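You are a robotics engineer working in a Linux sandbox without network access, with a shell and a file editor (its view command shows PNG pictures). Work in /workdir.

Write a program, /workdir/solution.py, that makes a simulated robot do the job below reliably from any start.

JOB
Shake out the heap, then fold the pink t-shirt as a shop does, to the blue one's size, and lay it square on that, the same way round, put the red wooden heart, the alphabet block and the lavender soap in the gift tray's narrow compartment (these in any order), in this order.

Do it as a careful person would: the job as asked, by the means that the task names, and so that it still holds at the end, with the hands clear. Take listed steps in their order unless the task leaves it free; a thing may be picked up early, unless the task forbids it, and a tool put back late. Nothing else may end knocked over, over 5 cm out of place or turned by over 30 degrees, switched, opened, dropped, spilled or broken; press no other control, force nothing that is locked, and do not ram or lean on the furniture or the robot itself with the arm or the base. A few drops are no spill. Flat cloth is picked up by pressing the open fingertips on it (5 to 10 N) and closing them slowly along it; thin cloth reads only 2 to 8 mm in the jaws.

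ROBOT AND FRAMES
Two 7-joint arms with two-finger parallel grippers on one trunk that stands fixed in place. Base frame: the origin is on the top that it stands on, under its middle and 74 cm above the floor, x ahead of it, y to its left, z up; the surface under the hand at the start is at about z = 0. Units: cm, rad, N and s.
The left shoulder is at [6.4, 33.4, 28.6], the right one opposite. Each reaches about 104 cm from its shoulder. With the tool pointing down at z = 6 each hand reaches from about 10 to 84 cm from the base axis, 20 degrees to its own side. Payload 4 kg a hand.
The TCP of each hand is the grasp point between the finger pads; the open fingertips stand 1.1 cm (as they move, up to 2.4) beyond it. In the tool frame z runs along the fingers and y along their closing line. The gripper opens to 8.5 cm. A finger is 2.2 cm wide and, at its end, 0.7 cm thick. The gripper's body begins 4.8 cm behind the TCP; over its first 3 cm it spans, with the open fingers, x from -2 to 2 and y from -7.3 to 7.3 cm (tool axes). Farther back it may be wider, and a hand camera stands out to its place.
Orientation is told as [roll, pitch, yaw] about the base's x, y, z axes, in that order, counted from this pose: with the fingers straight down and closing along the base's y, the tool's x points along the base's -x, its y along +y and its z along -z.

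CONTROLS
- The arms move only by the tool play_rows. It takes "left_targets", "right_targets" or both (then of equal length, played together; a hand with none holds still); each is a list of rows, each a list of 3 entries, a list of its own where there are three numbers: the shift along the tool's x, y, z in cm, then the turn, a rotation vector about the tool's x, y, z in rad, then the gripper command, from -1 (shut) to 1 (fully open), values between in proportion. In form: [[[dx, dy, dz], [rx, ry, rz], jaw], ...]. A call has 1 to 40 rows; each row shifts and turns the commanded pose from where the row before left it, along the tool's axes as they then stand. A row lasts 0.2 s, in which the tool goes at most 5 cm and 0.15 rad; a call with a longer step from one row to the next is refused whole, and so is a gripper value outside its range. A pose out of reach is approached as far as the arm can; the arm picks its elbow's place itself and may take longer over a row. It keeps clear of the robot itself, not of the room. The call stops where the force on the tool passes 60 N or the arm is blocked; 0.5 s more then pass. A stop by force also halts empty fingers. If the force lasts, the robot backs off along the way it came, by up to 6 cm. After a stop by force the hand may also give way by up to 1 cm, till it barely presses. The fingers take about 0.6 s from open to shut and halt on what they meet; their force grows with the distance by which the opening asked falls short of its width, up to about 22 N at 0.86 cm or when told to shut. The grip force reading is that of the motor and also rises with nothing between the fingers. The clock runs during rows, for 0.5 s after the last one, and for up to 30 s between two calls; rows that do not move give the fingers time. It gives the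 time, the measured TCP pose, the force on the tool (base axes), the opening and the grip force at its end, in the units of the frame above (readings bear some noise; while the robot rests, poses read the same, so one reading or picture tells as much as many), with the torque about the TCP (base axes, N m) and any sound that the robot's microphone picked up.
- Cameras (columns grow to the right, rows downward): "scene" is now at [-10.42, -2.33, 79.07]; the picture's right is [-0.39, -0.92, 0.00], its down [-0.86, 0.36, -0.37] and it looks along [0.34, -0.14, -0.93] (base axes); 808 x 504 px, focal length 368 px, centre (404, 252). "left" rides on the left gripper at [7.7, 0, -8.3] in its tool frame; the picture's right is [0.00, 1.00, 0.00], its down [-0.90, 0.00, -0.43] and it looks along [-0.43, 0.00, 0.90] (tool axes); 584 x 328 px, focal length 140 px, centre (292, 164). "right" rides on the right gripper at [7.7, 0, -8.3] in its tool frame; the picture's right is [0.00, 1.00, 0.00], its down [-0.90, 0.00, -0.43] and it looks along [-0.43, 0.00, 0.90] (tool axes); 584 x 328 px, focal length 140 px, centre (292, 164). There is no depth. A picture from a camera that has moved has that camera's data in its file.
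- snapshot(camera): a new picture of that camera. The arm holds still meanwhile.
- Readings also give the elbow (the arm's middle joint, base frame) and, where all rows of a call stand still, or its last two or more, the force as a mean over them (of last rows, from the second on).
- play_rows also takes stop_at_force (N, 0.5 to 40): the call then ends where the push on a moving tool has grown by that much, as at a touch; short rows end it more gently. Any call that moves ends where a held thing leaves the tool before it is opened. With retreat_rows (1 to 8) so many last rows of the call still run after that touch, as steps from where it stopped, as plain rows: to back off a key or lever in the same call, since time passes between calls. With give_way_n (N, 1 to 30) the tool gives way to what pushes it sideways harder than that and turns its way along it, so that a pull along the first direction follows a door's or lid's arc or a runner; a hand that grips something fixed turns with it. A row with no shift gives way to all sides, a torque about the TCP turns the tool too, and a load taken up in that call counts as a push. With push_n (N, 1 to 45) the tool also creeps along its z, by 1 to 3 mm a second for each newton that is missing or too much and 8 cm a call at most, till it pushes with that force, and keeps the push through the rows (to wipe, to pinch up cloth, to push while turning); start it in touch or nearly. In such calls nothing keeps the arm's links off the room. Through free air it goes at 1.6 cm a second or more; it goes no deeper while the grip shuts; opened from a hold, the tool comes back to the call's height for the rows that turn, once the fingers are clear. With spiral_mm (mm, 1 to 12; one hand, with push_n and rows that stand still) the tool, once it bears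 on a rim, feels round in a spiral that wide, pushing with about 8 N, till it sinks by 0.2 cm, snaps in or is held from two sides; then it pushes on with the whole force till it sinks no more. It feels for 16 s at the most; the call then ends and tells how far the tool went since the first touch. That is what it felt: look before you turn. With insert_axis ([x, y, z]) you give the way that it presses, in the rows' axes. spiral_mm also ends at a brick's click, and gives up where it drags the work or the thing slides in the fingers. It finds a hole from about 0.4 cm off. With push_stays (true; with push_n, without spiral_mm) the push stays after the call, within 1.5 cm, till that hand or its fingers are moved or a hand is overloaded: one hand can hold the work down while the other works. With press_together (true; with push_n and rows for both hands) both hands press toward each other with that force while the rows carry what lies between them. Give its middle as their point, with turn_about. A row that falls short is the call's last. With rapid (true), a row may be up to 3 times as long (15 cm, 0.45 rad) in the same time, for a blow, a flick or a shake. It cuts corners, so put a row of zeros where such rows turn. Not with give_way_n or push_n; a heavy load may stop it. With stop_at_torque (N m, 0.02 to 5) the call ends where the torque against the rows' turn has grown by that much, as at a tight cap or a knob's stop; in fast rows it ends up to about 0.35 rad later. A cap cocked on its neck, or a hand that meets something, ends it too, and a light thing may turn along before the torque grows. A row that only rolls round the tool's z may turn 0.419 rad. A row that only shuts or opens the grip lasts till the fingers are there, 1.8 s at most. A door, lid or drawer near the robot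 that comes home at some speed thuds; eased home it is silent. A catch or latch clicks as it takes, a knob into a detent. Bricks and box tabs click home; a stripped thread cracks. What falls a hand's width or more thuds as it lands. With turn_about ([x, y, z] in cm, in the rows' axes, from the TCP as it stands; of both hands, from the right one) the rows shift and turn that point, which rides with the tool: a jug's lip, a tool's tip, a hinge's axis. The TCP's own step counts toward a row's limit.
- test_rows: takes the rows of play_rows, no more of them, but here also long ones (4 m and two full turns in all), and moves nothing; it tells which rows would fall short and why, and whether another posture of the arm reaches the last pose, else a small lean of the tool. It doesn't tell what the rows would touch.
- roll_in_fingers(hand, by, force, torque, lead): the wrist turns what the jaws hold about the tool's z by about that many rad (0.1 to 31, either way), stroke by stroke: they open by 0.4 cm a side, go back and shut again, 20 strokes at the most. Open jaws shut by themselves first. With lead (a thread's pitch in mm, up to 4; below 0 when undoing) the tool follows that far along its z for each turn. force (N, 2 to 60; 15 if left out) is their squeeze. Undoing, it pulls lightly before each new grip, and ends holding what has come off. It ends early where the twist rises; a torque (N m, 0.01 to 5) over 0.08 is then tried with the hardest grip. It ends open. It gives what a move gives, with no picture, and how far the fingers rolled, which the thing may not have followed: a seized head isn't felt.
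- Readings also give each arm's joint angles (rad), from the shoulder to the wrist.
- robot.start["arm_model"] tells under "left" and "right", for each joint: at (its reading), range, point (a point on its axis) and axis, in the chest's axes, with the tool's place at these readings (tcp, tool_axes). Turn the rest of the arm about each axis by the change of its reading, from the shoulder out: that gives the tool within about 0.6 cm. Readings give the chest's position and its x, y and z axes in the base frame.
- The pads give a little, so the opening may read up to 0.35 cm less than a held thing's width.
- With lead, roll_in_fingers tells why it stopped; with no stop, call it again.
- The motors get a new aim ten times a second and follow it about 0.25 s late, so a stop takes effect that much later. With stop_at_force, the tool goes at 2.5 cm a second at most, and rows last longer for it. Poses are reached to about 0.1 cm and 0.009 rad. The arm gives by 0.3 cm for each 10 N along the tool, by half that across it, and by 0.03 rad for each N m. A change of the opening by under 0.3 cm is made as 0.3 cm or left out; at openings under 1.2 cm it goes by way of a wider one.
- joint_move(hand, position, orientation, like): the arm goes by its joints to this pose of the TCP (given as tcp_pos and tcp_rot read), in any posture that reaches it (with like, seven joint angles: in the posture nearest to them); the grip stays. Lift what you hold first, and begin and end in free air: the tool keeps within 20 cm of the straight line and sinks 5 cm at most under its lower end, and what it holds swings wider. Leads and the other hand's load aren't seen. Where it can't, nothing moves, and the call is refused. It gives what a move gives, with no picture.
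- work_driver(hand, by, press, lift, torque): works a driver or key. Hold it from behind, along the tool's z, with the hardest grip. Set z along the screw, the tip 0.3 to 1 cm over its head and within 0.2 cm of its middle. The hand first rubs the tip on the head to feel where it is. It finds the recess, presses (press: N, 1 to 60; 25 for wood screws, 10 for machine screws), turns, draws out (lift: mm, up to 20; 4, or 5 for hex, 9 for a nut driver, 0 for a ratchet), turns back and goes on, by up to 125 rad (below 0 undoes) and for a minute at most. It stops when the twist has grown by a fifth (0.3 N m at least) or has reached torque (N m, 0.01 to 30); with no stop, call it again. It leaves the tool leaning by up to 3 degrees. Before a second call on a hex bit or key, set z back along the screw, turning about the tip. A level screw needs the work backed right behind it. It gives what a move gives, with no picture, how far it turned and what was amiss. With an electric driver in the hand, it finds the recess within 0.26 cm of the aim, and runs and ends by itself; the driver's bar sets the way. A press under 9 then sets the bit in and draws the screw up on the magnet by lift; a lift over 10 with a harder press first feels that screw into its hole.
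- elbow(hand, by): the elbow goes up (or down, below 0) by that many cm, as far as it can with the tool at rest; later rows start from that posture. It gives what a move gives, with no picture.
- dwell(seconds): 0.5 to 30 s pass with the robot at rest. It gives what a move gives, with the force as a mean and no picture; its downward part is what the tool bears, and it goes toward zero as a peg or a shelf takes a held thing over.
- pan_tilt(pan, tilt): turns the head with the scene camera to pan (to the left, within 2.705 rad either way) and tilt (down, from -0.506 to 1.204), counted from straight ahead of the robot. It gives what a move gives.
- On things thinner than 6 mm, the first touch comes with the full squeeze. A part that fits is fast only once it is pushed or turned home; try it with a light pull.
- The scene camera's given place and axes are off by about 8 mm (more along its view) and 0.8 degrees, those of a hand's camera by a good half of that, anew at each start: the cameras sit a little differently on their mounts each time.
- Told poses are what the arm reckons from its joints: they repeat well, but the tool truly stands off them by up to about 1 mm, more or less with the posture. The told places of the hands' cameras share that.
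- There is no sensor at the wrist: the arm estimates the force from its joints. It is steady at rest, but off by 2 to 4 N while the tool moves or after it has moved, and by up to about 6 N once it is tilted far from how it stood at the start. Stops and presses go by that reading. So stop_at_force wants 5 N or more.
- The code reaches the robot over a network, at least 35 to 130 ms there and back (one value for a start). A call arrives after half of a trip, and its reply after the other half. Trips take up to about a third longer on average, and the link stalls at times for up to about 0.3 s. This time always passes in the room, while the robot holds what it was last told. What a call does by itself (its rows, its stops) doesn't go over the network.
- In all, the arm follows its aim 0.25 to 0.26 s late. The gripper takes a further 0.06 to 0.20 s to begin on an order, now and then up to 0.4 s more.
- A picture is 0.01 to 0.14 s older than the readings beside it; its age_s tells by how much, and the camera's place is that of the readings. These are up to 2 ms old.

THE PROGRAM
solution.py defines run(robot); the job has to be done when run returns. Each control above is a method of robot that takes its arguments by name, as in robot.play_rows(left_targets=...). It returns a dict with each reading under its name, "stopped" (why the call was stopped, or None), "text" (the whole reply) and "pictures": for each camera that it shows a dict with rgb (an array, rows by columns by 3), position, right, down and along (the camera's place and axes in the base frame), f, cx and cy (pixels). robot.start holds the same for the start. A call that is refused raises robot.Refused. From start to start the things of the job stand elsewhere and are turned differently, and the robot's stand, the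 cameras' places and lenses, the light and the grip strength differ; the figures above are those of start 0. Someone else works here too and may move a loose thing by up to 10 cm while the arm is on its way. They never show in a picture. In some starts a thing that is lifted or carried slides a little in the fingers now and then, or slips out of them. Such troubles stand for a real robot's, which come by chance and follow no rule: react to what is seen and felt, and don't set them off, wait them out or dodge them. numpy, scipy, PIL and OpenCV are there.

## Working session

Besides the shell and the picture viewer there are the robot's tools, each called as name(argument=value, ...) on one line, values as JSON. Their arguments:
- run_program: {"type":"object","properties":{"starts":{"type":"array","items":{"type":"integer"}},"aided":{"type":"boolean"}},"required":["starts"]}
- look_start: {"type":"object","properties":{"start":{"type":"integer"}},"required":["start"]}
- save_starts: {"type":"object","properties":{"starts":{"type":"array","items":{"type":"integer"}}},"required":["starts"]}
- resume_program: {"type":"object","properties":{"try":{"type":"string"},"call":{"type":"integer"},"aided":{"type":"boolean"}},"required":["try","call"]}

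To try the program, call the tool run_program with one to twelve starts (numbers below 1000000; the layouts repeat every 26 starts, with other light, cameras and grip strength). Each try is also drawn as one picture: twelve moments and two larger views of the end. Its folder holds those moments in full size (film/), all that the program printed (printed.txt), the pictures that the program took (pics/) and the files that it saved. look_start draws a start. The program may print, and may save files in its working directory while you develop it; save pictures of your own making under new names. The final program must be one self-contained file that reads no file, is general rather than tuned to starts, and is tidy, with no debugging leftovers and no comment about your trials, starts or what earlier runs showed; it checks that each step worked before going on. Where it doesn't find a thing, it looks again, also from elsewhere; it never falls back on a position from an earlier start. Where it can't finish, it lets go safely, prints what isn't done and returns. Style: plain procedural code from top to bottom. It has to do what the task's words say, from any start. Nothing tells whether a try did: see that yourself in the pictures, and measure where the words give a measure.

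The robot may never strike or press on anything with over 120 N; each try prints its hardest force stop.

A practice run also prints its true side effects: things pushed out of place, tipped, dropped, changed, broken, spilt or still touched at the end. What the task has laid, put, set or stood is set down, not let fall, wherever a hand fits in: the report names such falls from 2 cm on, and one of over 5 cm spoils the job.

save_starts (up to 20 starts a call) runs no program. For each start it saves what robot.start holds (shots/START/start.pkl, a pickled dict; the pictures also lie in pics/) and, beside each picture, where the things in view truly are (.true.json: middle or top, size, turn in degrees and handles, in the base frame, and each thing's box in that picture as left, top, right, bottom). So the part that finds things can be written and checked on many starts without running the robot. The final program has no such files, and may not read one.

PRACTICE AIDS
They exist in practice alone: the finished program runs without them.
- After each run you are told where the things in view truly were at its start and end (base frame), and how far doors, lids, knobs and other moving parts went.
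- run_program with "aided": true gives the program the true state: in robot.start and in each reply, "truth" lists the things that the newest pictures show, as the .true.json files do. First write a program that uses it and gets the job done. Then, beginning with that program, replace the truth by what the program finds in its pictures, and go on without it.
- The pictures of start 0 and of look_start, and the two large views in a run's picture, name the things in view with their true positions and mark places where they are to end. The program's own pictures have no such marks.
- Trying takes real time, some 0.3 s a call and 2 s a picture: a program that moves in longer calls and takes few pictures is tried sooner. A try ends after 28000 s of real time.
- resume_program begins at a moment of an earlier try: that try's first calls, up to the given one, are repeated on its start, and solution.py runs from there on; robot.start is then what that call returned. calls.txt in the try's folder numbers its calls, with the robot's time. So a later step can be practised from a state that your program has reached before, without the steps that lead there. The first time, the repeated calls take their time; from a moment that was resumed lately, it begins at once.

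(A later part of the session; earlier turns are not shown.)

```bash
cd /workdir; wc -l src/*.py; cat src/a_head.py src/b_move.py src/c_see.py
```

```text
   63 src/a_head.py
  242 src/b_move.py
   89 src/c_see.py
  120 src/d_table.py
   30 src/dbg.py
  115 src/e_grip.py
   86 src/f_shape.py
  221 src/g_spread.py
  118 src/h_fold.py
   66 src/i_board.py
   67 src/j_find.py
   95 src/k_items.py
   61 src/z_run.py
 1373 total
"""Shake out the pink t-shirt, fold it, lay it on the blue one and fill the tray's narrow compartment.

Lengths are in cm and angles in rad, in the base frame. A frame on the table is (x, y, heading);
within it a point is (to the right, ahead). A shirt's frame has its origin in the middle of the
hem and heads toward the collar.
"""
import itertools

import cv2
import numpy as np
from scipy import ndimage
from scipy.spatial.distance import cdist
from scipy.spatial.transform import Rotation

SIDE = {"left": 1, "right": -1}
OTHER = {"left": "right", "right": "left"}
SHOULDER = {side: np.array([6.0, 33.0 * sign, 28.6]) for side, sign in SIDE.items()}
UPPER_ARM, FOREARM, HAND = 42.1, 31.4, 33.35  # the hand counts from the wrist to the shut fingertips
TIP = 2.4                                     # shut fingertips beyond the TCP
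OPEN, PINCH_OPENING = 8.5, 4.0
UP = np.array([0.0, 0.0, 1.0])
FINGERS_DOWN = np.diag([-1.0, 1.0, -1.0])
CORNERS = np.array([(-1, -1), (1, -1), (1, 1), (-1, 1)])
TIME_FOR_SHIRT = 2400.0                       # s

now = {}  # the robot, its last readings, the hands' aims and what is known of the table


class Trouble(Exception):
    """A step did not go as it should."""


# ---------------------------------------------------------------- geometry

def unit(v):
    v = np.asarray(v, float)
    return v / max(np.linalg.norm(v), 1e-9)


def wrap(angle, period=2 * np.pi):
    return (angle + period / 2) % period - period / 2


def bearing(v):
    return np.arctan2(v[1], v[0])


def ahead(heading):
    return np.array([np.cos(heading), np.sin(heading)])


def across(heading):
    return np.array([np.sin(heading), -np.cos(heading)])


def from_frame(points, frame):
    return frame[:2] + np.asarray(points, float) @ [across(frame[2]), ahead(frame[2])]


def to_frame(points, frame):
    return (np.asarray(points, float) - frame[:2]) @ np.c_[across(frame[2]), ahead(frame[2])]


# ---------------------------------------------------------------- moving the hands
# A hand's aim is [x, y, z of the fingertips, yaw, lean x, lean y, opening]. At yaw pi the jaws close
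# along y and the camera is on the far side; the lean is the way, and the angle, that the wrist tilts.

def call(name, **arguments):
    try:
        reply = getattr(now["robot"], name)(**arguments)
    except now["robot"].Refused as refusal:
        raise Trouble(refusal)
    if "left_tcp_pos" in reply:
        now["reading"] = reply
    return reply


def reading(side, name):
    return np.array(now["reading"][side + "_" + name])


def clock():
    return now["reading"]["clock"]


def holds(side):
    return now["aim"][side][6] == 0 and reading(side, "opening") > 0.08


def measured_pose(side):
    turn = Rotation.from_euler("xyz", reading(side, "tcp_rot")).as_matrix()
    return reading(side, "tcp_pos"), turn @ FINGERS_DOWN


def fingertips(side):
    position, axes = measured_pose(side)
    return position + TIP * axes[:, 2]


def jaw(opening):
    return float(np.clip(2 * opening / OPEN - 1, -1, 1))


def wrist_way(lean):
    angle = np.linalg.norm(lean)
    return np.r_[unit(lean) * np.sin(angle), np.cos(angle)]


def natural_yaw(side, wrist):
    return np.pi + bearing(wrist - SHOULDER[side])


def nearest_x(side, y, radius):
    """The least x at which a place keeps a given distance from the upright through a shoulder."""
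    return SHOULDER[side][0] + np.sqrt(max(radius ** 2 - (y - SHOULDER[side][1]) ** 2, 0))


def kept_in_reach(side, aim):
    """An aim moved forward as far as needed: high up, the wrist cannot come near the shoulder."""
    return np.r_[max(aim[0], nearest_x(side, aim[1], np.interp(aim[2], [32, 44], [0, 32]))), aim[1:]]


def tool_axes(way, yaw):
    tilt = unit(np.cross(UP, way)) * np.arccos(np.clip(way[2], -1, 1))
    return (Rotation.from_rotvec(tilt) * Rotation.from_rotvec(UP * yaw)).as_matrix() @ FINGERS_DOWN


def reachable_axes(side, aim, outward=0.0):
    """Tool axes for an aim, leaned and turned back as far as the arm's joints need it."""
    tip, lean = aim[:3], aim[4:6] + [0, SIDE[side] * outward]
    for _ in range(3):
        wrist = tip + HAND * wrist_way(lean)
        missing = nearest_x(side, wrist[1], np.interp(wrist[2], [36, 53], [25.5, 35])) - wrist[0]
        lean = lean + [max(missing, 0) / HAND, 0]
    way, back = wrist_way(lean), SHOULDER[side] - tip
    length, back = np.linalg.norm(back), unit(back)
    least = min((length ** 2 + HAND ** 2 - 70.0 ** 2) / (2 * length * HAND), 1.0)
    if way @ back < least:
        way = back * least + unit(way - back * (way @ back)) * np.sqrt(1 - least ** 2)
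    natural = natural_yaw(side, tip + HAND * way)
    return tool_axes(way, np.clip(aim[3], natural - 2.9, natural + 2.9))


def arm_spheres(side, aim, axes):
    """Middles and radii of spheres that cover an arm, with some room to spare."""
    tip, (x, y, z) = aim[:3], axes.T
    shoulder, wrist = SHOULDER[side], tip - HAND * z
    span, line = np.linalg.norm(wrist - shoulder), unit(wrist - shoulder)
    along = min((UPPER_ARM ** 2 - FOREARM ** 2 + span ** 2) / (2 * span), UPPER_ARM)
    elbow = shoulder + line * along + unit(UP - line * line[2]) * np.sqrt(UPPER_ARM ** 2 - along ** 2)
    knuckle = y * (aim[6] / 3 + 3)
    links = [(shoulder - 25 * UP, shoulder, 7.0), (shoulder, elbow, 7.0), (elbow, wrist, 6.3),
             (wrist, tip - 17 * z, 5.6), (tip - 17 * z, tip - 9 * z, 4.6),
             (tip - 7 * z - knuckle, tip - 7 * z + knuckle, 2.0), (tip - 11 * z, tip - 11 * z + 7.7 * x, 2.6)]
    return np.vstack([np.linspace(a, b, 9) for a, b, _ in links]), np.repeat([r for _, _, r in links], 9)


def clear_axes(aims, moving):
    """Tool axes for both hands, the moving ones leaned apart till the arms clear each other.

    Also gives the lean that this took and the overlap that is left."""
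    best = None
    for outward in np.arange(0, 0.61, 0.04):
        axes = {side: reachable_axes(side, aims[side], outward * (side in moving)) for side in SIDE}
        (a, a_radii), (b, b_radii) = (arm_spheres(side, aims[side], axes[side]) for side in SIDE)
        overlap = max(0.0, -(cdist(a, b) - a_radii[:, None] - b_radii).min())
        if best is None or overlap < best[2] - 0.02:
            best = axes, outward, overlap
        if overlap == 0:
            break
    return best


def lift_needed(aim, axes, sweep=(0, 0)):
    """How far a hand must rise at an aim, and on a sweep through it, to clear what is on the table."""
    x, y, z = axes.T
    points = aim[:3] + np.vstack([CORNERS @ [1.1 * x, (aim[6] / 2 + 0.5) * y],
                                  CORNERS @ [2 * x, (aim[6] / 3 + 4.5) * y] - 6.5 * z,
                                  CORNERS @ [2 * x, 2 * y] + 7.7 * x - 9.2 * z])
    places = points[:, :2] + np.linspace(-1, 1, 7)[:, None, None] * sweep
    return max((at_places(now["height"], places) - points[:, 2]).max(), 0)


def strain(plan):
    """How badly aims for one hand or both suit the arms; an empty hand with no aim counts as out of the way."""
    away = {side: np.array([40, 75 * sign, 30, np.pi, 0, 0, 0]) for side, sign in SIDE.items()}
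    axes, _, total = clear_axes({side: plan.get(side, now["aim"][side] if holds(side) else away[side])
                                 for side in SIDE}, plan)
    for side, aim in plan.items():
        total += Rotation.from_matrix(tool_axes(wrist_way(aim[4:6]), aim[3]).T @ axes[side]).magnitude()
        total += 0.04 * abs(aim[3] - natural_yaw(side, aim[:3])) + 0.2 * lift_needed(aim, axes[side])
    return total


def aim_at(xy, z, closing, lean=(0, 0)):
    """The aim of a shut hand whose jaws close along a heading."""
    return np.r_[xy, z, closing + np.pi / 2, lean, 0]


def easiest(plans):
    """Of plans that each list aims for one hand or both, the easiest for the arms.

    A hand may be turned half round throughout. Gives the plan's number, its aims and their strain."""
    best = None
    for number, plan in enumerate(plans):
        turns = [[turn for turn in np.pi * np.arange(-3, 4)
                  if abs(aims[0][3] + turn - natural_yaw(side, aims[0][:3])) < 2.7] for side, aims in plan.items()]
        for choice in itertools.product(*turns):
            turned = {side: np.array(plan[side]) + np.eye(7)[3] * turn for side, turn in zip(plan, choice)}
            total = np.mean([strain(dict(zip(turned, aims))) for aims in zip(*turned.values())])
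            if best is None or total < best[2]:
                best = number, turned, total
    if best is None:
        raise Trouble("the hands cannot take hold there")
    return best


def to(xy=None, z=None, yaw=None, lean=None, opening=None, rows=1):
    """A waypoint; what is left out stays as it is."""
    x, y = (None, None) if xy is None else xy
    lean_x, lean_y = (None, None) if lean is None else lean
    return np.array([x, y, z, yaw, lean_x, lean_y, opening], float), rows


def rows_between(start, end, opening, count):
    turn = Rotation.from_matrix(start[1].T @ end[1]).as_rotvec() / count
    rows = []
    for k in range(count):
        axes = start[1] @ Rotation.from_rotvec(turn * k).as_matrix()
        rows.append([(axes.T @ (end[0] - start[0]) / count).tolist(), turn.tolist(), jaw(opening)])
    return rows


def move(paths, step=4.5, may_stop=False, **options):
    """Play waypoints for one hand or for both together, over what is in their way; gives why it stopped."""
    aims = now["aim"]
    poses = {side: measured_pose(side) for side in paths}
    rows = {side: [] for side in paths}
    for waypoints in zip(*paths.values()):
        starts = {side: aims[side] for side in paths}
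        ways = {side: np.nan_to_num(waypoint - aims[side]) for side, (waypoint, _) in zip(paths, waypoints)}
        count = int(np.ceil(max([least for _, least in waypoints]
                                + [np.linalg.norm(way[:3]) / step * 1.04 for way in ways.values()]
                                + [np.linalg.norm(way[3:6]) / 0.135 for way in ways.values()])))
        for share in np.linspace(0, 1, count + 1)[1:]:
            aims.update({s: kept_in_reach(s, starts[s] + share * ways[s]) for s in paths})
            axes = clear_axes(aims, paths)[0]
            tips = {s: aims[s][:3] + UP * lift_needed(aims[s], axes[s], ways[s][:2] / count) for s in paths}
            nexts = {s: (tips[s] - TIP * axes[s][:, 2], axes[s]) for s in paths}
            parts = max(max(np.linalg.norm(nexts[s][0] - poses[s][0]) / (step * 1.05), 0.5,
                            Rotation.from_matrix(poses[s][1].T @ axes[s]).magnitude() / 0.148) for s in paths)
            for side in paths:
                rows[side] += rows_between(poses[side], nexts[side], aims[side][6], int(np.ceil(parts)))
            poses = nexts
    for first in range(0, len(rows[side]), 40):
        stopped = call("play_rows", **{s + "_targets": rows[s][first:first + 40] for s in paths}, **options)["stopped"]
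        if stopped:
            break
    short = max(np.linalg.norm(fingertips(side) - tips[side]) for side in paths)
    for side in paths:
        aims[side][:3] = fingertips(side) if stopped or short > 2.0 else tips[side]
    if stopped and not may_stop or not stopped and short > 2.0:
        raise Trouble(stopped or "a hand fell short by %.0f cm" % short)
    return stopped


def lower(side):
    """Lower a hand till it touches or is as low as it may be there; gives how far above that it stopped."""
    aim = now["aim"][side] * [1, 1, 0, 1, 1, 1, 1]
    move({side: [to(z=0)]}, may_stop=True, stop_at_force=7)
    return fingertips(side)[2] - lift_needed(aim, measured_pose(side)[1])


def rise(side, z):
    """A waypoint straight up to at least a height."""
    return to(z=max(now["aim"][side][2], z))


def step_aside(side, *places, z=30.0):
    """Take an empty hand up and out of the way of places."""
    y = SIDE[side] * max([15] + [SIDE[side] * place[1] + 27 for place in places])
    move({side: [rise(side, 14), to([40, y], z, np.pi, (0, 0), PINCH_OPENING)]})


def nearer_hand(place):
    return "left" if place[1] > 0 else "right"


def take_posture():
    """Bring both arms into their working posture, high over the table with the elbows up."""
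    waiting = ["right", "left", "right"]
    for side in waiting:
        aim = np.array([44.0, 30.0 * SIDE[side], 38.0, np.pi, 0, 0, OPEN])
        if np.linalg.norm(fingertips(side) - aim[:3]) > 0.5 or side not in now["aim"]:
            try:
                call("joint_move", hand=side, position=(aim[:3] + TIP * UP).tolist(), orientation=[0, 0, np.pi],
                     like=[0.08, 0.2, 0, 1.3, 0, 1.6, -0.08])
            except Trouble:
                continue
        now["aim"][side] = aim
    if len(now["aim"]) < 2:
        raise Trouble("an arm does not reach its working posture")
    move({side: [to(opening=OPEN)] for side in SIDE})


# ---------------------------------------------------------------- seeing
# Colours are told as three tones, counted from the table's: rosy (red and blue against green),
# warm (red against blue) and light. A top view holds them for each cell of a level plane.

CELL = 0.25
GRID = np.dstack(np.meshgrid(np.arange(0, 64, CELL), np.arange(-84, 92, CELL), indexing="ij"))


def project(picture, points):
    rays = points - picture["position"]
    depth = np.maximum(rays @ picture["along"], 1e-3)
    return (picture["cx"] - 0.5 + picture["f"] * (rays @ picture["right"]) / depth,
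            picture["cy"] - 0.5 + picture["f"] * (rays @ picture["down"]) / depth)


def tones_at(picture, places, z):
    """The tones that a picture shows at an array of places at height z; NaN where it shows none."""
    u, v = project(picture, np.dstack([places, np.broadcast_to(z, places.shape[:2])]))
    return cv2.remap(picture["tones"], u.astype(np.float32), v.astype(np.float32), cv2.INTER_LINEAR,
                     borderValue=(np.nan,) * 3)


def at_places(view, places):
    cells = np.clip(np.rint((places - GRID[0, 0]) / CELL).astype(int), 0, np.array(view.shape) - 1)
    return view[cells[..., 0], cells[..., 1]]


def add_tones(picture, camera):
    rgb = cv2.GaussianBlur(picture["rgb"].astype(np.float32), (0, 0), 0.8) + 4
    red, green, blue = np.log(rgb).transpose(2, 0, 1)
    picture["tones"] = np.dstack([red + blue - 2 * green, red - blue, np.log(rgb.mean(2))])
    if camera not in now["tint"]:
        middle = (abs(GRID[..., 0] - 30) < 20) & (abs(GRID[..., 1]) < 35)
        now["tint"][camera] = np.nanmedian(tones_at(picture, GRID, 0)[middle], axis=0)
    picture["tones"] -= now["tint"][camera]
    return picture


def look(camera):
    return add_tones(call("snapshot", camera=camera)["pictures"][camera], camera)


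def hover(place, z, side=None, upright=True):
    """A picture from a hand held over a place, with the other hand out of its way.

    Near its shoulder a hand has to lean and then sees little ahead; an upright one stays farther out."""
    side = side or nearer_hand(place)
    other = OTHER[side]
    over = [max(place[0] - 3, upright * nearest_x(side, place[1], np.interp(z, [3, 20], [25.5, 35])), 18), place[1]]
    aside = [42, SIDE[other] * max(SIDE[other] * place[1] + 28, 15)]
    move({side: [rise(side, 14), to(over, z, np.pi, (0, 0), OPEN)],
          other: [rise(other, 14), to(aside, 30, np.pi, (0, 0), PINCH_OPENING)]})
    picture = look(side)
    keep('hover', {k: v for k, v in picture.items() if k != 'tones'}, side)  #dbg
    return picture


def is_pink(tones):
    rosy, warm, light = np.moveaxis(tones, -1, 0)
    return (rosy > 0.16) & (rosy < 0.65) & (warm < 0.7 * rosy - 0.02) & (warm > -0.3) & (light > -1.5)


def is_blue(tones):
    rosy, warm, light = np.moveaxis(tones, -1, 0)
    return (warm < -0.34) & (rosy > -0.07) & (rosy < 0.25) & (light > -0.7)


def is_green(tones):
    rosy, warm, light = np.moveaxis(tones, -1, 0)
    return (rosy < -0.11) & (warm < -0.12) & (light < -0.1) & (light > -1.2)


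def patches(mask, least):
    """The patches of a top view's mask of at least that area, with their holes filled, largest first."""
    labels, count = ndimage.label(ndimage.binary_opening(mask, np.ones((3, 3))))
    areas = np.bincount(labels.ravel(), minlength=count + 1)[1:] * CELL ** 2
    return [ndimage.binary_fill_holes(labels == k + 1) for k in np.argsort(-areas) if areas[k] >= least]


def distance_from(mask):
    """For each cell its distance from a mask, below zero inside it."""
    return (ndimage.distance_transform_edt(~mask) - ndimage.distance_transform_edt(mask)) * CELL


def box_around(points, heading):
    """The frame nearest to a heading, and the size, of the smallest rectangle around points."""
    middle, _, degrees = cv2.minAreaRect(points.astype(np.float32))
    frame = np.r_[middle, heading + wrap(np.radians(degrees) - heading, np.pi / 2)]
    return frame, np.ptp(to_frame(points, frame), axis=0)
```

```bash
cd /workdir; cat src/d_table.py src/e_grip.py src/f_shape.py
```

```text
# ---------------------------------------------------------------- the table

TRAY, BOARD, PILE = np.array([23.0, 32.0]), np.array([10.0, 26.0]), np.array([16.3, 17.8])
TRAY_FROM_PILE, COMPARTMENT_FROM_TRAY = 4.3, 11.8  # both toward the collar
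DIVIDER = -7.85
NEAR_LIMIT, FAR_LIMIT = 15.0, 55.0                # of where both hands can work on cloth
PILE_TOP, RIM_TOP, BOARD_TOP = 4.5, 2.6, 0.8


def within(frame, size):
    return (abs(to_frame(GRID, frame)) < np.asarray(size) / 2).all(axis=-1)


def tray_of(pile):
    return np.r_[from_frame([0, -TRAY_FROM_PILE], pile), pile[2]]


def tray_edge():
    """How far to the right the tray reaches."""
    return from_frame(CORNERS * TRAY / 2, tray_of(now["pile"]))[:, 1].min()


def find_pile(picture):
    """Frame of the blue shirt's middle, heading away from its collar."""
    for patch in patches(is_blue(tones_at(picture, GRID, PILE_TOP - 0.5)), 180):
        frame, size = box_around(GRID[patch], 0.0)
        if patch.sum() * CELL ** 2 > 0.82 * size.prod() and abs(size - 17).max() < 3:
            return frame
    return None


def find_board(picture):
    """Frame of the board's middle, heading along it."""
    green = ndimage.binary_closing(is_green(tones_at(picture, GRID, BOARD_TOP)), np.ones((5, 5)))
    for patch in patches(green, 120):
        frame, size = box_around(GRID[patch], 0.0)
        if abs(np.sort(size) - BOARD).max() < 3.5:
            return frame + [0, 0, np.pi / 2 * (size[0] > size[1])]
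    return None


def first_found(find, pictures):
    return next((found for found in map(find, pictures) if found is not None), None)


def survey():
    """Find the pile, the board, the heap and the table's edges, from high up and then from elsewhere."""
    pictures = []
    for x, y in ((44, 30), (36, 16), (40, 46)):
        move({side: [to([x, y * sign], 38)] for side, sign in SIDE.items()})
        pictures += [look(side) for side in SIDE]
        keep('survey', *[{k: v for k, v in p.items() if k != 'tones'} for p in pictures[-2:]])  #dbg
        pile = first_found(find_pile, pictures[::2] + pictures[1::2])
        board = first_found(find_board, pictures[1::2] + pictures[::2])
        heaps = [patch for patch in (pink_patch(picture, 3.0) for picture in pictures) if patch is not None]
        if pile is not None and board is not None and heaps:
            break
    else:
        raise Trouble("the blue shirt, the board or the pink shirt is not in sight")
    bare = np.zeros(GRID.shape[:2], bool)
    for picture in pictures:
        tones = tones_at(picture, GRID, 0)
        rosy, warm, light = np.moveaxis(tones, -1, 0)
        bare |= (abs(rosy) < 0.12) & (warm > -0.33) & (warm < 0.2) & (light > -0.6) | is_pink(tones)
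    bare |= within(board, BOARD + 5) | within(tray_of(pile), TRAY + 6)
    off_table = ndimage.binary_opening(~bare, np.ones((9, 9)), border_value=1) | (GRID[..., 0] > FAR_LIMIT)
    now.update(pile=pile, tray=tray_of(pile), board=board, board_home=board, off_table=off_table,
               shirt=GRID[max(heaps, key=np.sum)].mean(0))


def map_heights(*things):
    """Note how low a hand may go at each cell, given things as (frame, size, least height)."""
    now["height"] = np.full(GRID.shape[:2], 0.15)
    for frame, size, height in things:
        now["height"] = np.maximum(now["height"], height * within(frame, size))


def map_table(board_margin=0.0):
    """Note for work on cloth each cell's height, its room to the nearest thing and how bad it is to lay cloth there."""
    board, tray = now["board"], tray_of(now["pile"])
    map_heights((board, BOARD + 2, BOARD_TOP + 0.5), (board, BOARD - 2, BOARD_TOP + 4.2),
                (tray, TRAY + 2, RIM_TOP + 0.6), (now["pile"], PILE + 2, PILE_TOP + 0.5))
    on_board, on_tray = within(board, BOARD + 2 * board_margin), within(tray, TRAY)
    cost = 10.0 * now["off_table"]
    cost[on_board], cost[on_tray], cost[within(board, BOARD - 4)] = 1.0, 2.5, 5.0
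    cost[GRID[..., 0] < NEAR_LIMIT] = 3.0
    now.update(room=distance_from(within(board, BOARD) | on_tray),
               cost=ndimage.gaussian_filter(cost, 1.5 / CELL, mode="nearest"))


def filled(outline, spacing=2.0):
    """Evenly spaced points inside an outline."""
    low, high = outline.min(0), outline.max(0)
    points = np.dstack(np.meshgrid(*[np.linspace(a + 0.3, b - 0.3, int((b - a) / spacing) + 1)
                                     for a, b in zip(low, high)])).reshape(-1, 2)
    return points[[cv2.pointPolygonTest(outline.astype(np.float32), tuple(p), False) >= 0 for p in points]]


def free_place(outline, headings, to_pinch=()):
    """The frame in which an outline lies freest, with room for a finger at the places to be pinched.

    Among equals it is near the middle of the work and near the first heading. Also gives its cost."""
    points = filled(outline)
    centre = points.mean(0)
    middles = np.dstack(np.meshgrid(np.arange(24, 46.0), np.arange(-26, 32.0))).reshape(-1, 2)
    best = None
    for heading in headings:
        cloth, fingers = (middles[:, None] + from_frame(np.reshape(part, (-1, 2)) - centre, np.array([0, 0, heading]))
                          for part in (points, to_pinch))
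        cramp = np.maximum(4 - at_places(now["room"], fingers), 0)
        costs = (at_places(now["cost"], cloth).mean(1) + 0.008 * (cramp ** 2).sum(1)
                 + 0.06 * abs(wrap(heading - headings[0])) + 2e-4 * ((middles - now["middle"]) ** 2).sum(1))
        if best is None or costs.min() < best[1]:
            best = np.r_[from_frame(-centre, np.r_[middles[costs.argmin()], heading]), heading], costs.min()
    return best


def around(heading, spread):
    """Headings within a spread of one, that one first."""
    return heading + np.r_[0, np.linspace(-spread, spread, 2 * int(spread / 0.08) + 1)]
# ---------------------------------------------------------------- taking hold of cloth and letting go

def edge_seen(side, edge, outward):
    """The cloth's edge as the hand over it sees it."""
    steps = np.arange(-3.0, 3.0, 0.1)
    places = edge + steps[:, None, None] * outward + np.linspace(-0.9, 0.9, 7)[:, None] * across(bearing(outward))
    pink = is_pink(tones_at(look(side), places, 0.6)).mean(axis=1) > 0.4
    if not pink.any():
        raise Trouble("the cloth's edge is not where it was")
    return edge if pink[-1] else edge + outward * steps[pink].max()


def press_and_shut(outwards):
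    """Press the fingertips down and shut the jaws so that the finger on the cloth stays where it is."""
    rows = {}
    for side, outward in outwards.items():
        shift = (measured_pose(side)[1].T @ np.r_[-outward, 0] * PINCH_OPENING / 8).tolist()
        still = [0, 0, 0]
        rows[side + "_targets"] = ([[still, still, jaw(PINCH_OPENING)]] * 2
                                   + [[shift, still, jaw(PINCH_OPENING * k / 4)] for k in (3, 2, 1, 0)]
                                   + [[still, still, -1]])
    call("play_rows", push_n=7, **rows)
    for side in outwards:
        now["aim"][side][[0, 1, 2, 6]] = *fingertips(side), 0


def pinch_middle(edge, outward, bite):
    """Where the open jaws go to pinch an edge: farther in where a finger would come down on a thing."""
    for depth in np.arange(bite, bite + 7, 0.25):
        middle = edge + outward * (PINCH_OPENING / 2 - depth)
        if at_places(now["room"], middle + np.outer([-1, 1], outward) * (PINCH_OPENING / 2 + 0.3)).min() > 2.2:
            return middle
    raise Trouble("there is no room for a pinch")


def pinch(aims, outwards, bite=2.5):
    """Pinch the cloth's edge at each hand's aim, and lift it a little."""
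    waiting = list(aims)
    for depth in (bite, bite + 0.8):
        move({side: [rise(side, 8),
                     to(pinch_middle(aims[side][:2], outwards[side], depth), 8, aims[side][3], aims[side][4:6], PINCH_OPENING)]
              for side in waiting})
        edges = {side: edge_seen(side, aims[side][:2], outwards[side]) for side in waiting}
        move({side: [to(pinch_middle(edges[side], outwards[side], depth), 4.5), to(z=0.2, rows=2)]
              for side in waiting})
        if max(fingertips(side)[2] for side in waiting) > 2.4:
            raise Trouble("a thing is in the way of a pinch")
        press_and_shut({side: outwards[side] for side in waiting})
        move({side: [to(z=now["aim"][side][2] + 1.4, rows=2)] for side in waiting}, may_stop=True)
        waiting = [side for side in waiting if not holds(side)]
        hands('pinched')  #dbg
        if not waiting:
            return
    let_go({side: -outwards[side] for side in aims})
    raise Trouble("a pinch took no cloth")


def let_go(ways, opening=1.8):
    """Open a little and sweep on along each hand's way, which unrolls the pinched edge; then rise."""
    paths = {}
    for side, way in ways.items():
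        place, z = now["aim"][side][:2], now["aim"][side][2]
        paths[side] = [to(opening=opening, rows=3), to(place + 2.1 * way, z + 0.3, rows=3),
                       to(place + 3.5 * way, z + 1.4, rows=2), to(z=z + 8)]
    move(paths)


def shake(sides, stroke=(0, 0, -13)):
    paths = {}
    for side in sides:
        start = now["aim"][side][:3]
        paths[side] = [to(place[:2], place[2]) for place in [start + stroke, start + stroke, start, start] * 2]
    move(paths, step=14, rapid=True)


def pair_now():
    """Middle and span of the two hands, and the heading that has the left one on its left."""
    left, right = now["aim"]["left"][:2], now["aim"]["right"][:2]
    return (left + right) / 2, np.linalg.norm(left - right), wrap(bearing(left - right) - np.pi / 2)


def pair_places(middle, span, heading):
    return {side: middle - sign * span / 2 * across(heading) for side, sign in SIDE.items()}


def carry_pair(middle, z, heading):
    """Lift what both hands hold and bring it, turning with it, over a place."""
    start, span, first = pair_now()
    yaws = {side: now["aim"][side][3] for side in SIDE}
    paths = {side: [rise(side, 13)] for side in SIDE}
    for share, height in zip(np.linspace(0, 1, 5), [0.7, 0.95, 1, 1, 1]):
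        places = pair_places(start + share * (middle - start), span - 1, first + share * (heading - first))
        for side in SIDE:
            paths[side].append(to(places[side], z * height, yaws[side] + share * (heading - first), (0, 0)))
    move(paths)


def stretch(widest):
    """Draw the hands apart till the cloth between them is taut; gives their span."""
    middle, span, heading = pair_now()

    def set_span(width):
        move({side: [to(place)] for side, place in pair_places(middle, width, heading).items()})
        return (reading("left", "contact_force") - reading("right", "contact_force"))[:2] @ across(heading)

    span += 0.6
    slack, pull = set_span(span), 0
    while span < widest and pull < 6:
        span += 1.2
        pull = set_span(span) - slack
    set_span(span - 0.8)
    log('span', span, pull)  #dbg
    if not all(map(holds, SIDE)):
        raise Trouble("the cloth slipped from a hand")
    return span
# ---------------------------------------------------------------- the pink shirt's shape

HALF_SHIRT = np.array([(12.8, 0), (12.8, 18.3), (16.2, 17.5), (20.3, 24.2), (11, 29.8), (5, 32.7), (2.5, 32.1)])
SHIRT = np.vstack([HALF_SHIRT, HALF_SHIRT[::-1] * [-1, 1]])
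PRINT = np.array([0, 20.5])
HEM, BODY = 8.5, 14.0  # how far up the sides a fit goes; the body's also takes in the neck
CLEAN_HEM = 0.56       # the most by which the fit of a hem that lies flat misses


def pink_patch(picture, z=0.7):
    found = patches(is_pink(tones_at(picture, GRID, z)), 40)
    return found[0] if found else None


def search_shirt():
    """Where the pink shirt lies, seen from high up with both hands and then from nearer."""
    for x, y in ((44, 30), (34, 18), (34, 48)):
        move({side: [rise(side, 20), to([x, y * sign], 38, np.pi, (0, 0), OPEN)]
              for side, sign in SIDE.items()})
        found = [GRID[patch] for patch in (pink_patch(look(side), 3.0) for side in SIDE) if patch is not None]
        if found:
            return max(found, key=len).mean(0)
    raise Trouble("the pink shirt is not in sight")


def look_down(middle, z=30.0, height=0.7):
    """The shirt from straight above: its patch of a top view, and that view."""
    for _ in range(4):
        picture = hover(middle, z)
        patch = pink_patch(picture, height)
        seen = search_shirt() if patch is None else GRID[patch].mean(0)
        if patch is not None and np.linalg.norm(seen - middle) < 7:
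            now["shirt"] = seen
            os.rename("s%03d_hover.pkl" % now['n'], "s%03d_down.pkl" % now['n'])  #dbg
            return patch, tones_at(picture, GRID, height)
        middle = seen
    raise Trouble("the pink shirt is not where it was seen")


def fit(patch, part):
    """The frame in which a part of the flat shirt's outline matches a patch best, and by how much it misses."""
    points = np.dstack(np.meshgrid(np.arange(-15.75, 16, 1.5), np.arange(-2, 36, 1.5))).reshape(-1, 2)
    wanted = np.array([-cv2.pointPolygonTest(SHIRT.astype(np.float32), tuple(point), True) for point in points])
    used = (abs(wanted) < 2.4) & ((points[:, 1] < part) | (abs(points[:, 0]) < 9) & (part == BODY))
    centre = points[used].mean(0)
    points, wanted, outside = points[used] - centre, wanted[used], np.clip(distance_from(patch), -3, 3)
    middle, heading = GRID[patch].mean(0), 0.0
    for reach, shifts, swing, turns in ((15, 21, np.pi, 49), (1.5, 7, 0.15, 11), (0.5, 5, 0.03, 5)):
        middles = middle + np.dstack(np.meshgrid(*[np.linspace(-reach, reach, shifts)] * 2)).reshape(-1, 2)
        best = None
        for turn in heading + np.linspace(-swing, swing, turns):
            misses = at_places(outside, middles[:, None] + from_frame(points, np.array([0, 0, turn]))) - wanted
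            errors = np.sqrt((misses ** 2).mean(1))
            if best is None or errors.min() < best[0]:
                best = errors.min(), middles[errors.argmin()], turn
        error, middle, heading = best
    return np.r_[from_frame(-centre, np.r_[middle, heading]), wrap(heading)], error


def shows_print(patch, tones, frame):
    near = np.linalg.norm(GRID - from_frame(PRINT, frame), axis=-1) < 8
    return (near & ndimage.binary_erosion(patch, iterations=4) & ~is_pink(tones)).sum() * CELL ** 2 > 5


def roughness(patch, tones, frame):
    """How strongly creases show in the middle of the shirt's back."""
    light = np.nan_to_num(tones[..., 2])
    creases = abs(ndimage.gaussian_filter(light, 0.3 / CELL) - ndimage.gaussian_filter(light, 1.0 / CELL))
    middle = within(np.r_[from_frame([0, 14.5], frame), frame[2]], [19, 22]) & ndimage.binary_erosion(patch, iterations=8)
    return 100 * np.percentile(creases[middle], 97) if middle.any() else 99.0


def reach_of(points, axis, sign, at):
    """How far points reach along an axis, one way, where the other coordinate has a given value."""
    line = points[abs(points[:, 1 - axis] - at) < 0.6, axis]
    if not len(line):
        raise Trouble("the cloth has no edge where one should be")
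    return sign * (sign * line).max()


def tip_of(points, start):
    """The point of the cloth farthest from a place, and the way it points."""
    distances = np.linalg.norm(points - start, axis=1)
    tip = points[distances > distances.max() - 0.4].mean(0)
    tip = points[np.linalg.norm(points - tip, axis=1).argmin()]
    return tip, unit(tip - points[np.linalg.norm(points - tip, axis=1) < 5].mean(0))
```

```bash
cd /workdir; cat src/g_spread.py src/h_fold.py
```

```text
# ---------------------------------------------------------------- shaking the shirt out

HEM_END, COLLAR_END = -1, 1
HUNG_BY_CORNERS = np.array([(-19, 3), (19, 3), (13, -23), (-13, -23)], float)
HELD_AT = {HEM_END: 2.0, COLLAR_END: 27.0}  # how far up the shirt the hands hold it
SHOULDER_GRIP = 11.0
FOLD_PINCHES = [(sign * x, y) for sign in (-1, 1) for x, y in ((22, 23), (17, 23), (14.5, 2))]


def grab(points):
    """Take a fistful of the cloth near its middle, clear of other things; gives the hand that has it."""
    badness = np.linalg.norm(points - points.mean(0), axis=1) - 3 * np.clip(at_places(now["room"], points), 0, 7)
    place = points[badness.argmin()]
    side = nearer_hand(place)
    step_aside(OTHER[side], place)
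    move({side: [rise(side, 16), to(place, 16, np.pi, (0, 0), OPEN), to(z=2.6)]})
    move({side: [to(opening=0, rows=4), to(z=now["aim"][side][2] + 4)]}, may_stop=True)
    if not holds(side):
        move({side: [to(opening=PINCH_OPENING, rows=4)]})
        lower(side)
        press_and_shut({side: np.zeros(2)})
        move({side: [to(z=now["aim"][side][2] + 4)]}, may_stop=True)
    hands('grabbed')  #dbg
    if not holds(side):
        raise Trouble("the hand took no cloth")
    return side


def hanging_length(side):
    """How far the cloth hangs down from a hand, as the other hand sees it; a mere wad is hidden from there."""
    picture, tip = look(OTHER[side]), fingertips(side)
    level, drop = np.meshgrid(np.arange(-16, 16, CELL), np.arange(0, 43, CELL))
    places = tip[:2] + level[..., None] * across(bearing(tip - picture["position"]))
    found = patches(is_pink(tones_at(picture, places, tip[2] - drop)), 30)
    return np.clip(drop[found[0]].max() - 1, 14, 40) if found else 14


def lay_as_rope(side):
    """Shake what one hand holds and lay it down in a line, the lowest point first; gives the line's frame."""
    step_aside(OTHER[side], now["middle"], now["aim"][side], z=38)
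    move({side: [to(z=30, lean=(0, 0)), to(z=43), to(now["middle"], 45, np.pi)]})
    shake([side])
    if hanging_length(side) < 24:
        shake([side], (0, -12 * SIDE[side], -4))
        shake([side])
    length = hanging_length(side)
    outline = np.array([(-7, -2), (7, -2), (7, length - 6), (3, length + 2), (-3, length + 2), (-7, length - 6)])
    frame, _ = free_place(outline, around(SIDE[side] * 0.8, 0.8), [(-4, 0), (4, 0), (-4, 4), (4, 4)])
    move({side: [to(frame[:2], length + 2), to(from_frame([0, length - 1], frame), 6)]})
    if not holds(side):
        raise Trouble("the cloth slipped from the hand")
    now["shirt"] = from_frame([0, length / 2], frame)
    log('rope', side, frame, 'hang', length)  #dbg
    return frame


def shake_heap():
    """Take the heap, shake it and lay it down beside the tray."""
    now["middle"] = np.array([36.0, np.clip(tray_edge() - 15, -12, 12)])
    map_table(board_margin=6)
    side = grab(GRID[look_down(now["shirt"], height=3.0)[0]])
    let_go({side: ahead(lay_as_rope(side)[2])}, PINCH_OPENING)


def look_beside(side, place):
    """The cloth around a place, seen by a free hand while the other still holds it."""
    y = SIDE[side] * max(SIDE[side] * place[1], SIDE[side] * now["aim"][OTHER[side]][1] + 16)
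    move({side: [rise(side, 14), to([max(place[0] - 3, nearest_x(side, y, 35), 20), y], 30, np.pi, (0, 0), OPEN)]})
    picture = look(side)
    keep('rope', {k: v for k, v in picture.items() if k != 'tones'}, side)  #dbg
    patch = pink_patch(picture)
    if patch is None:
        raise Trouble("the laid cloth is not in sight")
    return patch


def pinch_tip(side, tip, outward):
    aims = easiest([{side: [aim_at(tip, 1, bearing(outward))]}])[1]
    pinch({side: aims[side][0]}, {side: outward}, bite=2.3)


def pinch_a_corner(points):
    tip, outward = tip_of(points, points.mean(0))
    side = "left" if tip[1] > points[:, 1].mean() else "right"
    step_aside(OTHER[side], tip)
    pinch_tip(side, tip, outward)
    return side


def spread_between_hands():
    """Lift two held corners over a free place and draw them apart; gives that place and their span."""
    place, _ = min((free_place(HUNG_BY_CORNERS, around(way, 0.7), [(-13, -24), (0, -24), (13, -24)])
                    for way in (np.pi, 0)), key=lambda found: found[1])
    carry_pair(from_frame([0, -11], place), 38, wrap(place[2], np.pi))
    return place, stretch(42)


def lay_down(frame, length):
    """Shake what both hands hold and lay it out, so that the held edge ends in the middle of a frame."""
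    shake(SIDE)
    move({side: [to(place - ahead(frame[2]) * back * (length + 3), 0.8 + up * length)
                 for back, up in ((1, 1.03), (0.72, 0.82), (0.48, 0.53), (0.22, 0.2), (0, 0))]
          for side, place in pair_places(frame[:2], *pair_now()[1:]).items()})
    now["shirt"] = from_frame([0, -length / 2], frame)


def hang_by_two_corners(side):
    """Pass the shirt from hand to hand, each taking its lowest point, till two far corners are held.

    Gives the hand that took hold last and the place for laying the shirt."""
    for _ in range(6):
        frame, other = lay_as_rope(side), OTHER[side]
        held = now["aim"][side][:2].copy()
        tip, outward = tip_of(GRID[look_beside(other, now["shirt"])], held + 10 * ahead(frame[2]))
        both = np.linalg.norm(tip - held) > 26
        if not both:
            let_go({side: ahead(frame[2])}, PINCH_OPENING)
            step_aside(side, tip)
        pinch_tip(other, tip, outward)
        if both:
            place, span = spread_between_hands()
            if span > 33:
                return other, place
            move({side: [to(opening=PINCH_OPENING, rows=4), to(z=43)]})
        side = other
    raise Trouble("no two far corners of the shirt came to hand")


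def lay_by_corners(side):
    """From one hold, work toward two neighbouring corners, and lay the shirt out by them."""
    side, place = hang_by_two_corners(side)
    other, way = OTHER[side], ahead(place[2])
    lay_down(place, 23)
    let_go({other: way})
    patch = look_beside(other, now["shirt"])
    log('CORNERS hem %.2f' % fit(patch, HEM)[1], score())  #dbg
    if fit(patch, HEM)[1] < CLEAN_HEM:
        return let_go({side: way})
    pinch_tip(other, *tip_of(GRID[patch], from_frame([0, 100], place)))
    place, _ = spread_between_hands()
    lay_down(place, 25)
    let_go({hand: ahead(place[2]) for hand in SIDE})


def ways_to_carry(grips, outward, frame, orders):
    """Plans for pinching two places of an edge and bringing them, spread, to a frame.

    With order 1 the first place ends on the frame's left. Each plan comes with the hands' heading."""
    plans, span = [], np.linalg.norm(grips[0] - grips[1])
    for order, (left, right) in itertools.product(orders, ((0, 1), (1, 0))):
        first = wrap(bearing(grips[left] - grips[right]) - np.pi / 2)
        last = wrap(frame[2] + (0 if (left == 0) == (order == 1) else np.pi))
        if max(abs(first), abs(last)) < 2.0:
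            plan = {}
            for side, grip in (("left", grips[left]), ("right", grips[right])):
                closing = bearing(outward) + last - first
                plan[side] = [aim_at(grip, 1, bearing(outward))] + [
                    aim_at(pair_places(from_frame([0, back], frame), span, last)[side], z, closing)
                    for back, z in ((-30, 30), (0, 1))]
            plans.append((plan, last, frame))
    return plans


def lay_by_end(points, frame, end, face):
    """Take the shirt by its hem or its shoulders, shake it and lay it out.

    It goes face down to the work place if its face (1 down, -1 up, 0 not known) and the arms allow that;
    else it goes sideways, whence they do."""
    local, outward, now["end"] = to_frame(points, frame), end * ahead(frame[2]), end
    sides = [sign * SHOULDER_GRIP if end == COLLAR_END else reach_of(local, 0, sign, 2.0) - sign * 1.8
             for sign in (-1, 1)]
    grips = from_frame([(x, reach_of(local, 1, end, x)) for x in sides], frame)
    outline, place = end * (SHIRT - [0, HELD_AT[end]]), now["place"]
    home = np.r_[from_frame([0, HELD_AT[end]], place), place[2] + np.pi * (end == HEM_END)]
    plans = ways_to_carry(grips, outward, home, [face * end] if face else [])
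    if not plans or easiest([plan for plan, _, _ in plans])[2] > 1.0:
        found = [free_place(outline, around(way * np.pi / 2, 0.25), [(-11, -30), (11, -30), (-11, 3), (11, 3)])
                 for way in (1, -1)]
        plans = [plan for goal, cost in found if cost < min(cost for _, cost in found) + 0.1
                 for plan in ways_to_carry(grips, outward, goal, (1, -1))]
    number, aims, effort = easiest([plan for plan, _, _ in plans])
    _, heading, goal = plans[number]
    log('lay_by_end', end, 'face', face, goal, 'home' if goal is home else 'side', 'heading', heading, 'strain', effort, 'of', len(plans))  #dbg
    length = -outline[:, 1].min()
    pinch({side: aims[side][0] for side in SIDE}, {side: outward for side in SIDE})
    carry_pair(from_frame([0, -length / 2], goal), length + 13, heading)
    stretch(np.linalg.norm(grips[0] - grips[1]) + 12)
    lay_down(goal, length)
    let_go({side: ahead(goal[2]) for side in SIDE})


def lies_ready(patch, tones, frame, miss, leeway):
    """Whether the shirt lies smooth and square at the work place, with neither sleeve tucked in."""
    local = to_frame(GRID[patch], frame)
    sleeves = local[abs(local[:, 1] - 23) < 4, 0]
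    log('ready? miss', miss, 'rough', roughness(patch, tones, frame), 'sleeves', sleeves.min(), sleeves.max(), 'leeway', leeway)  #dbg
    return (miss < 0.62 + 0.3 * leeway and roughness(patch, tones, frame) < 3.9 + leeway
            and min(-sleeves.min(), sleeves.max()) > 14.8 - leeway and abs(wrap(frame[2] - now["place"][2])) < 0.35
            and np.linalg.norm(from_frame(PRINT, frame) - from_frame(PRINT, now["place"])) < 7)


def spread_out():
    """Shake the shirt and lay it out, again and again, till it lies ready; gives its frame and its points."""
    while clock() < now["deadline"]:
        patch, tones = look_down(now["shirt"])
        points, (body, body_miss), (hem, hem_miss) = GRID[patch], fit(patch, BODY), fit(patch, HEM)
        area, face = len(points) * CELL ** 2, -1 if shows_print(patch, tones, body) else 1
        log('STATE area %d body %.2f hem %.2f face %d' % (area, body_miss, hem_miss, face), body, score())  #dbg
        if area < 330 or now["failures"] >= 2:
            lay_by_corners(grab(points))
        elif area > 720 and body_miss < 1.0:
            now["lays"] += 1
            if face == 1 and lies_ready(patch, tones, body, body_miss, np.clip((now["lays"] - 3) / 6, 0, 1)):
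                return body, points
            lay_by_end(points, body, -now["end"] if hem_miss < CLEAN_HEM else COLLAR_END, face)
        elif hem_miss < CLEAN_HEM:
            lay_by_end(points, hem, HEM_END, face if area > 720 and body_miss < 1.5 else 0)
        else:
            lay_by_corners(pinch_a_corner(points))
        now["failures"] = 0
    raise Trouble("time ran out before the shirt lay flat")
# ---------------------------------------------------------------- folding and stacking

SIDE_FOLD = 7.7    # from the shirt's middle line
HEM_FOLD = 16.3    # from the collar's end
LEAN_APART = 0.2   # of two hands that work close together


def plan_pair(grips, outward, ends, turn=0.0, apart=0.0):
    """Each hand's first and last aim for pinching two places of an edge and taking them on to their ends."""
    plans = [{side: [aim_at(places[k], z, bearing(outward) + angle, apart * unit(places[k] - places[1 - k]))
                     for places, z, angle in ((grips, 1, 0), (ends, 6, turn))] for side, k in zip(SIDE, order)}
             for order in ((0, 1), (1, 0)) if abs(wrap(bearing(grips[order[0]] - grips[order[1]]) - np.pi / 2)) < 2.3]
    log('pair', easiest(plans)[2], *[a[0] for a in easiest(plans)[1].values()])  #dbg
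    return easiest(plans)[1]


def fold_over(grips, outward, line, z, apart=0.0):
    """Pinch an edge, carry it in an arc over a fold line through a place, lay it down and let go."""
    aims = plan_pair(grips, outward, grips - 2 * np.outer((grips - line) @ outward, outward), apart=apart)
    pinch({side: aims[side][0] for side in SIDE}, {side: outward for side in SIDE})
    paths = {}
    for side in SIDE:
        start = now["aim"][side][:2]
        radius = (start - line) @ outward
        paths[side] = [to(start - outward * radius * (1 - np.cos(angle)), z + 0.7 * radius * np.sin(angle), rows=2)
                       for angle in np.linspace(0, np.pi, 9)[2:]]
    move(paths)
    hands('turned')  #dbg
    let_go({side: -outward for side in SIDE})


def fold_side(points, frame, sign):
    """Fold a side of the shirt, with its sleeve, onto its back."""
    local = to_frame(points, frame)
    levels = reach_of(local, 1, -1, sign * 10) + 1.8, np.clip(local[(sign * local[:, 0]).argmax(), 1] - 0.3, 22, 26)
    grips = from_frame([(reach_of(local, 0, sign, y), y) for y in levels], frame)
    fold_over(grips, sign * across(frame[2]), from_frame([sign * SIDE_FOLD, 0], frame), 1.2)


def near_corners(points, frame):
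    """The places to pinch at the end of a strip that is opposite its collar."""
    local = to_frame(points, frame)
    sides = [reach_of(local, 0, sign, local[:, 1].min() + 4) - sign * 2.3 for sign in (-1, 1)]
    return np.array([(x, reach_of(local, 1, -1, x)) for x in sides])


def look_folded(heading, z, height, least, most):
    """The folded shirt's points, frame and size; raises Trouble unless it is square and of the size wanted."""
    points = GRID[look_down(now["shirt"], z, height)[0]]
    frame, size = box_around(points, heading)
    log('FOLDED', frame, size, len(points) / 16 / size.prod(), score())  #dbg
    if (size < least).any() or (size > most).any() or len(points) * CELL ** 2 < 0.89 * size.prod():
        raise Trouble("a fold came out askew")
    return points, frame, size


def fold(frame, points):
    """Fold both sides in and the hem up to the collar; gives the folded shirt's points, frame and size."""
    fold_side(points, frame, 1)
    fold_side(GRID[look_down(now["shirt"])[0]], frame, -1)
    now["shirt"] = from_frame([0, 16], frame)
    points, frame, size = look_folded(frame[2], 30, 1.0, (14.3, 31.5), (17.3, 35.8))
    fold_over(from_frame(near_corners(points, frame), frame), -ahead(frame[2]),
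              from_frame([0, size[1] / 2 - HEM_FOLD], frame), 2.0, LEAN_APART)
    now["shirt"] = from_frame([0, 8], frame)
    return look_folded(frame[2], 22, 1.5, (14.3, 15.8), (17.8, 19.3))


def stack(points, frame, size):
    """Lift the folded shirt by its fold and turn it over onto the pile, the collar touching first."""
    pile, edge = now["pile"], near_corners(points, frame)
    aims = plan_pair(from_frame(edge, frame), -ahead(frame[2]), from_frame(edge * [1, -1], pile),
                     wrap(pile[2] - frame[2]), LEAN_APART)
    for side, (first, last) in aims.items():
        way = -reachable_axes(side, last)[:, 2]
        first[4:6] = unit(way[:2]) * min(np.arccos(min(way[2], 1)), 0.45)
    pinch({side: aims[side][0] for side in SIDE}, {side: -ahead(frame[2]) for side in SIDE}, 2.4)
    held = {side: to_frame(now["aim"][side][:2], frame) for side in SIDE}
    hang = size[1] / 2 - np.mean([place[1] for place in held.values()])
    move({side: [to(from_frame(held[side] + [0, along * hang], frame), up * hang, rows=2)
                 for along, up in ((0.05, 0.25), (0.25, 0.6), (0.6, 0.95), (0.8, 1.45))] for side in SIDE})
    paths = {side: [to(from_frame([held[side][0], hang - size[1] / 2 + 0.3 - back * (hang + 1.5)], pile),
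                       PILE_TOP + 1 + up * hang, aims[side][1][3], rows=2)
                    for back, up in ((1, 1.25), (1, 0.92), (0.72, 0.78), (0.45, 0.52), (0.2, 0.22), (0, 0))]
             for side in SIDE}
    move({side: path[:1] for side, path in paths.items()}, step=3)
    now["shirt"] = pile[:2]
    move({side: path[1:] for side, path in paths.items()})
    hands('packet laid')  #dbg
    let_go({side: ahead(pile[2]) for side in SIDE}, 2.4)


def look_at_pile():
    """Find the blue shirt anew, from near."""
    pile = find_pile(hover(now["pile"][:2], 26))
    if pile is None:
        pile = find_pile(hover(now["pile"][:2], 38))
    if pile is None:
        raise Trouble("the blue shirt is not in sight")
    now["pile"] = pile
    log('pile', pile, true('blue'))  #dbg
    map_table()


def check_stack():
    """Raises Trouble unless the pink shirt lies square on the blue one, its print in the middle on top."""
    patch, tones = look_down(now["pile"][:2], 24, PILE_TOP + 1.5)
    local = to_frame(GRID[patch], now["pile"])
    beyond = np.r_[local.max(0), -local.min(0)] - np.tile(PILE / 2, 2)
    log('STACKED beyond', beyond, 'fill', len(local) / 16 / np.ptp(local, axis=0).prod(), true('pink'), true('blue'))  #dbg


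def lay_shirt_on_pile():
    frame, points = spread_out()
    folded = fold(frame, points)
    look_at_pile()
    stack(*folded)
    check_stack()
```

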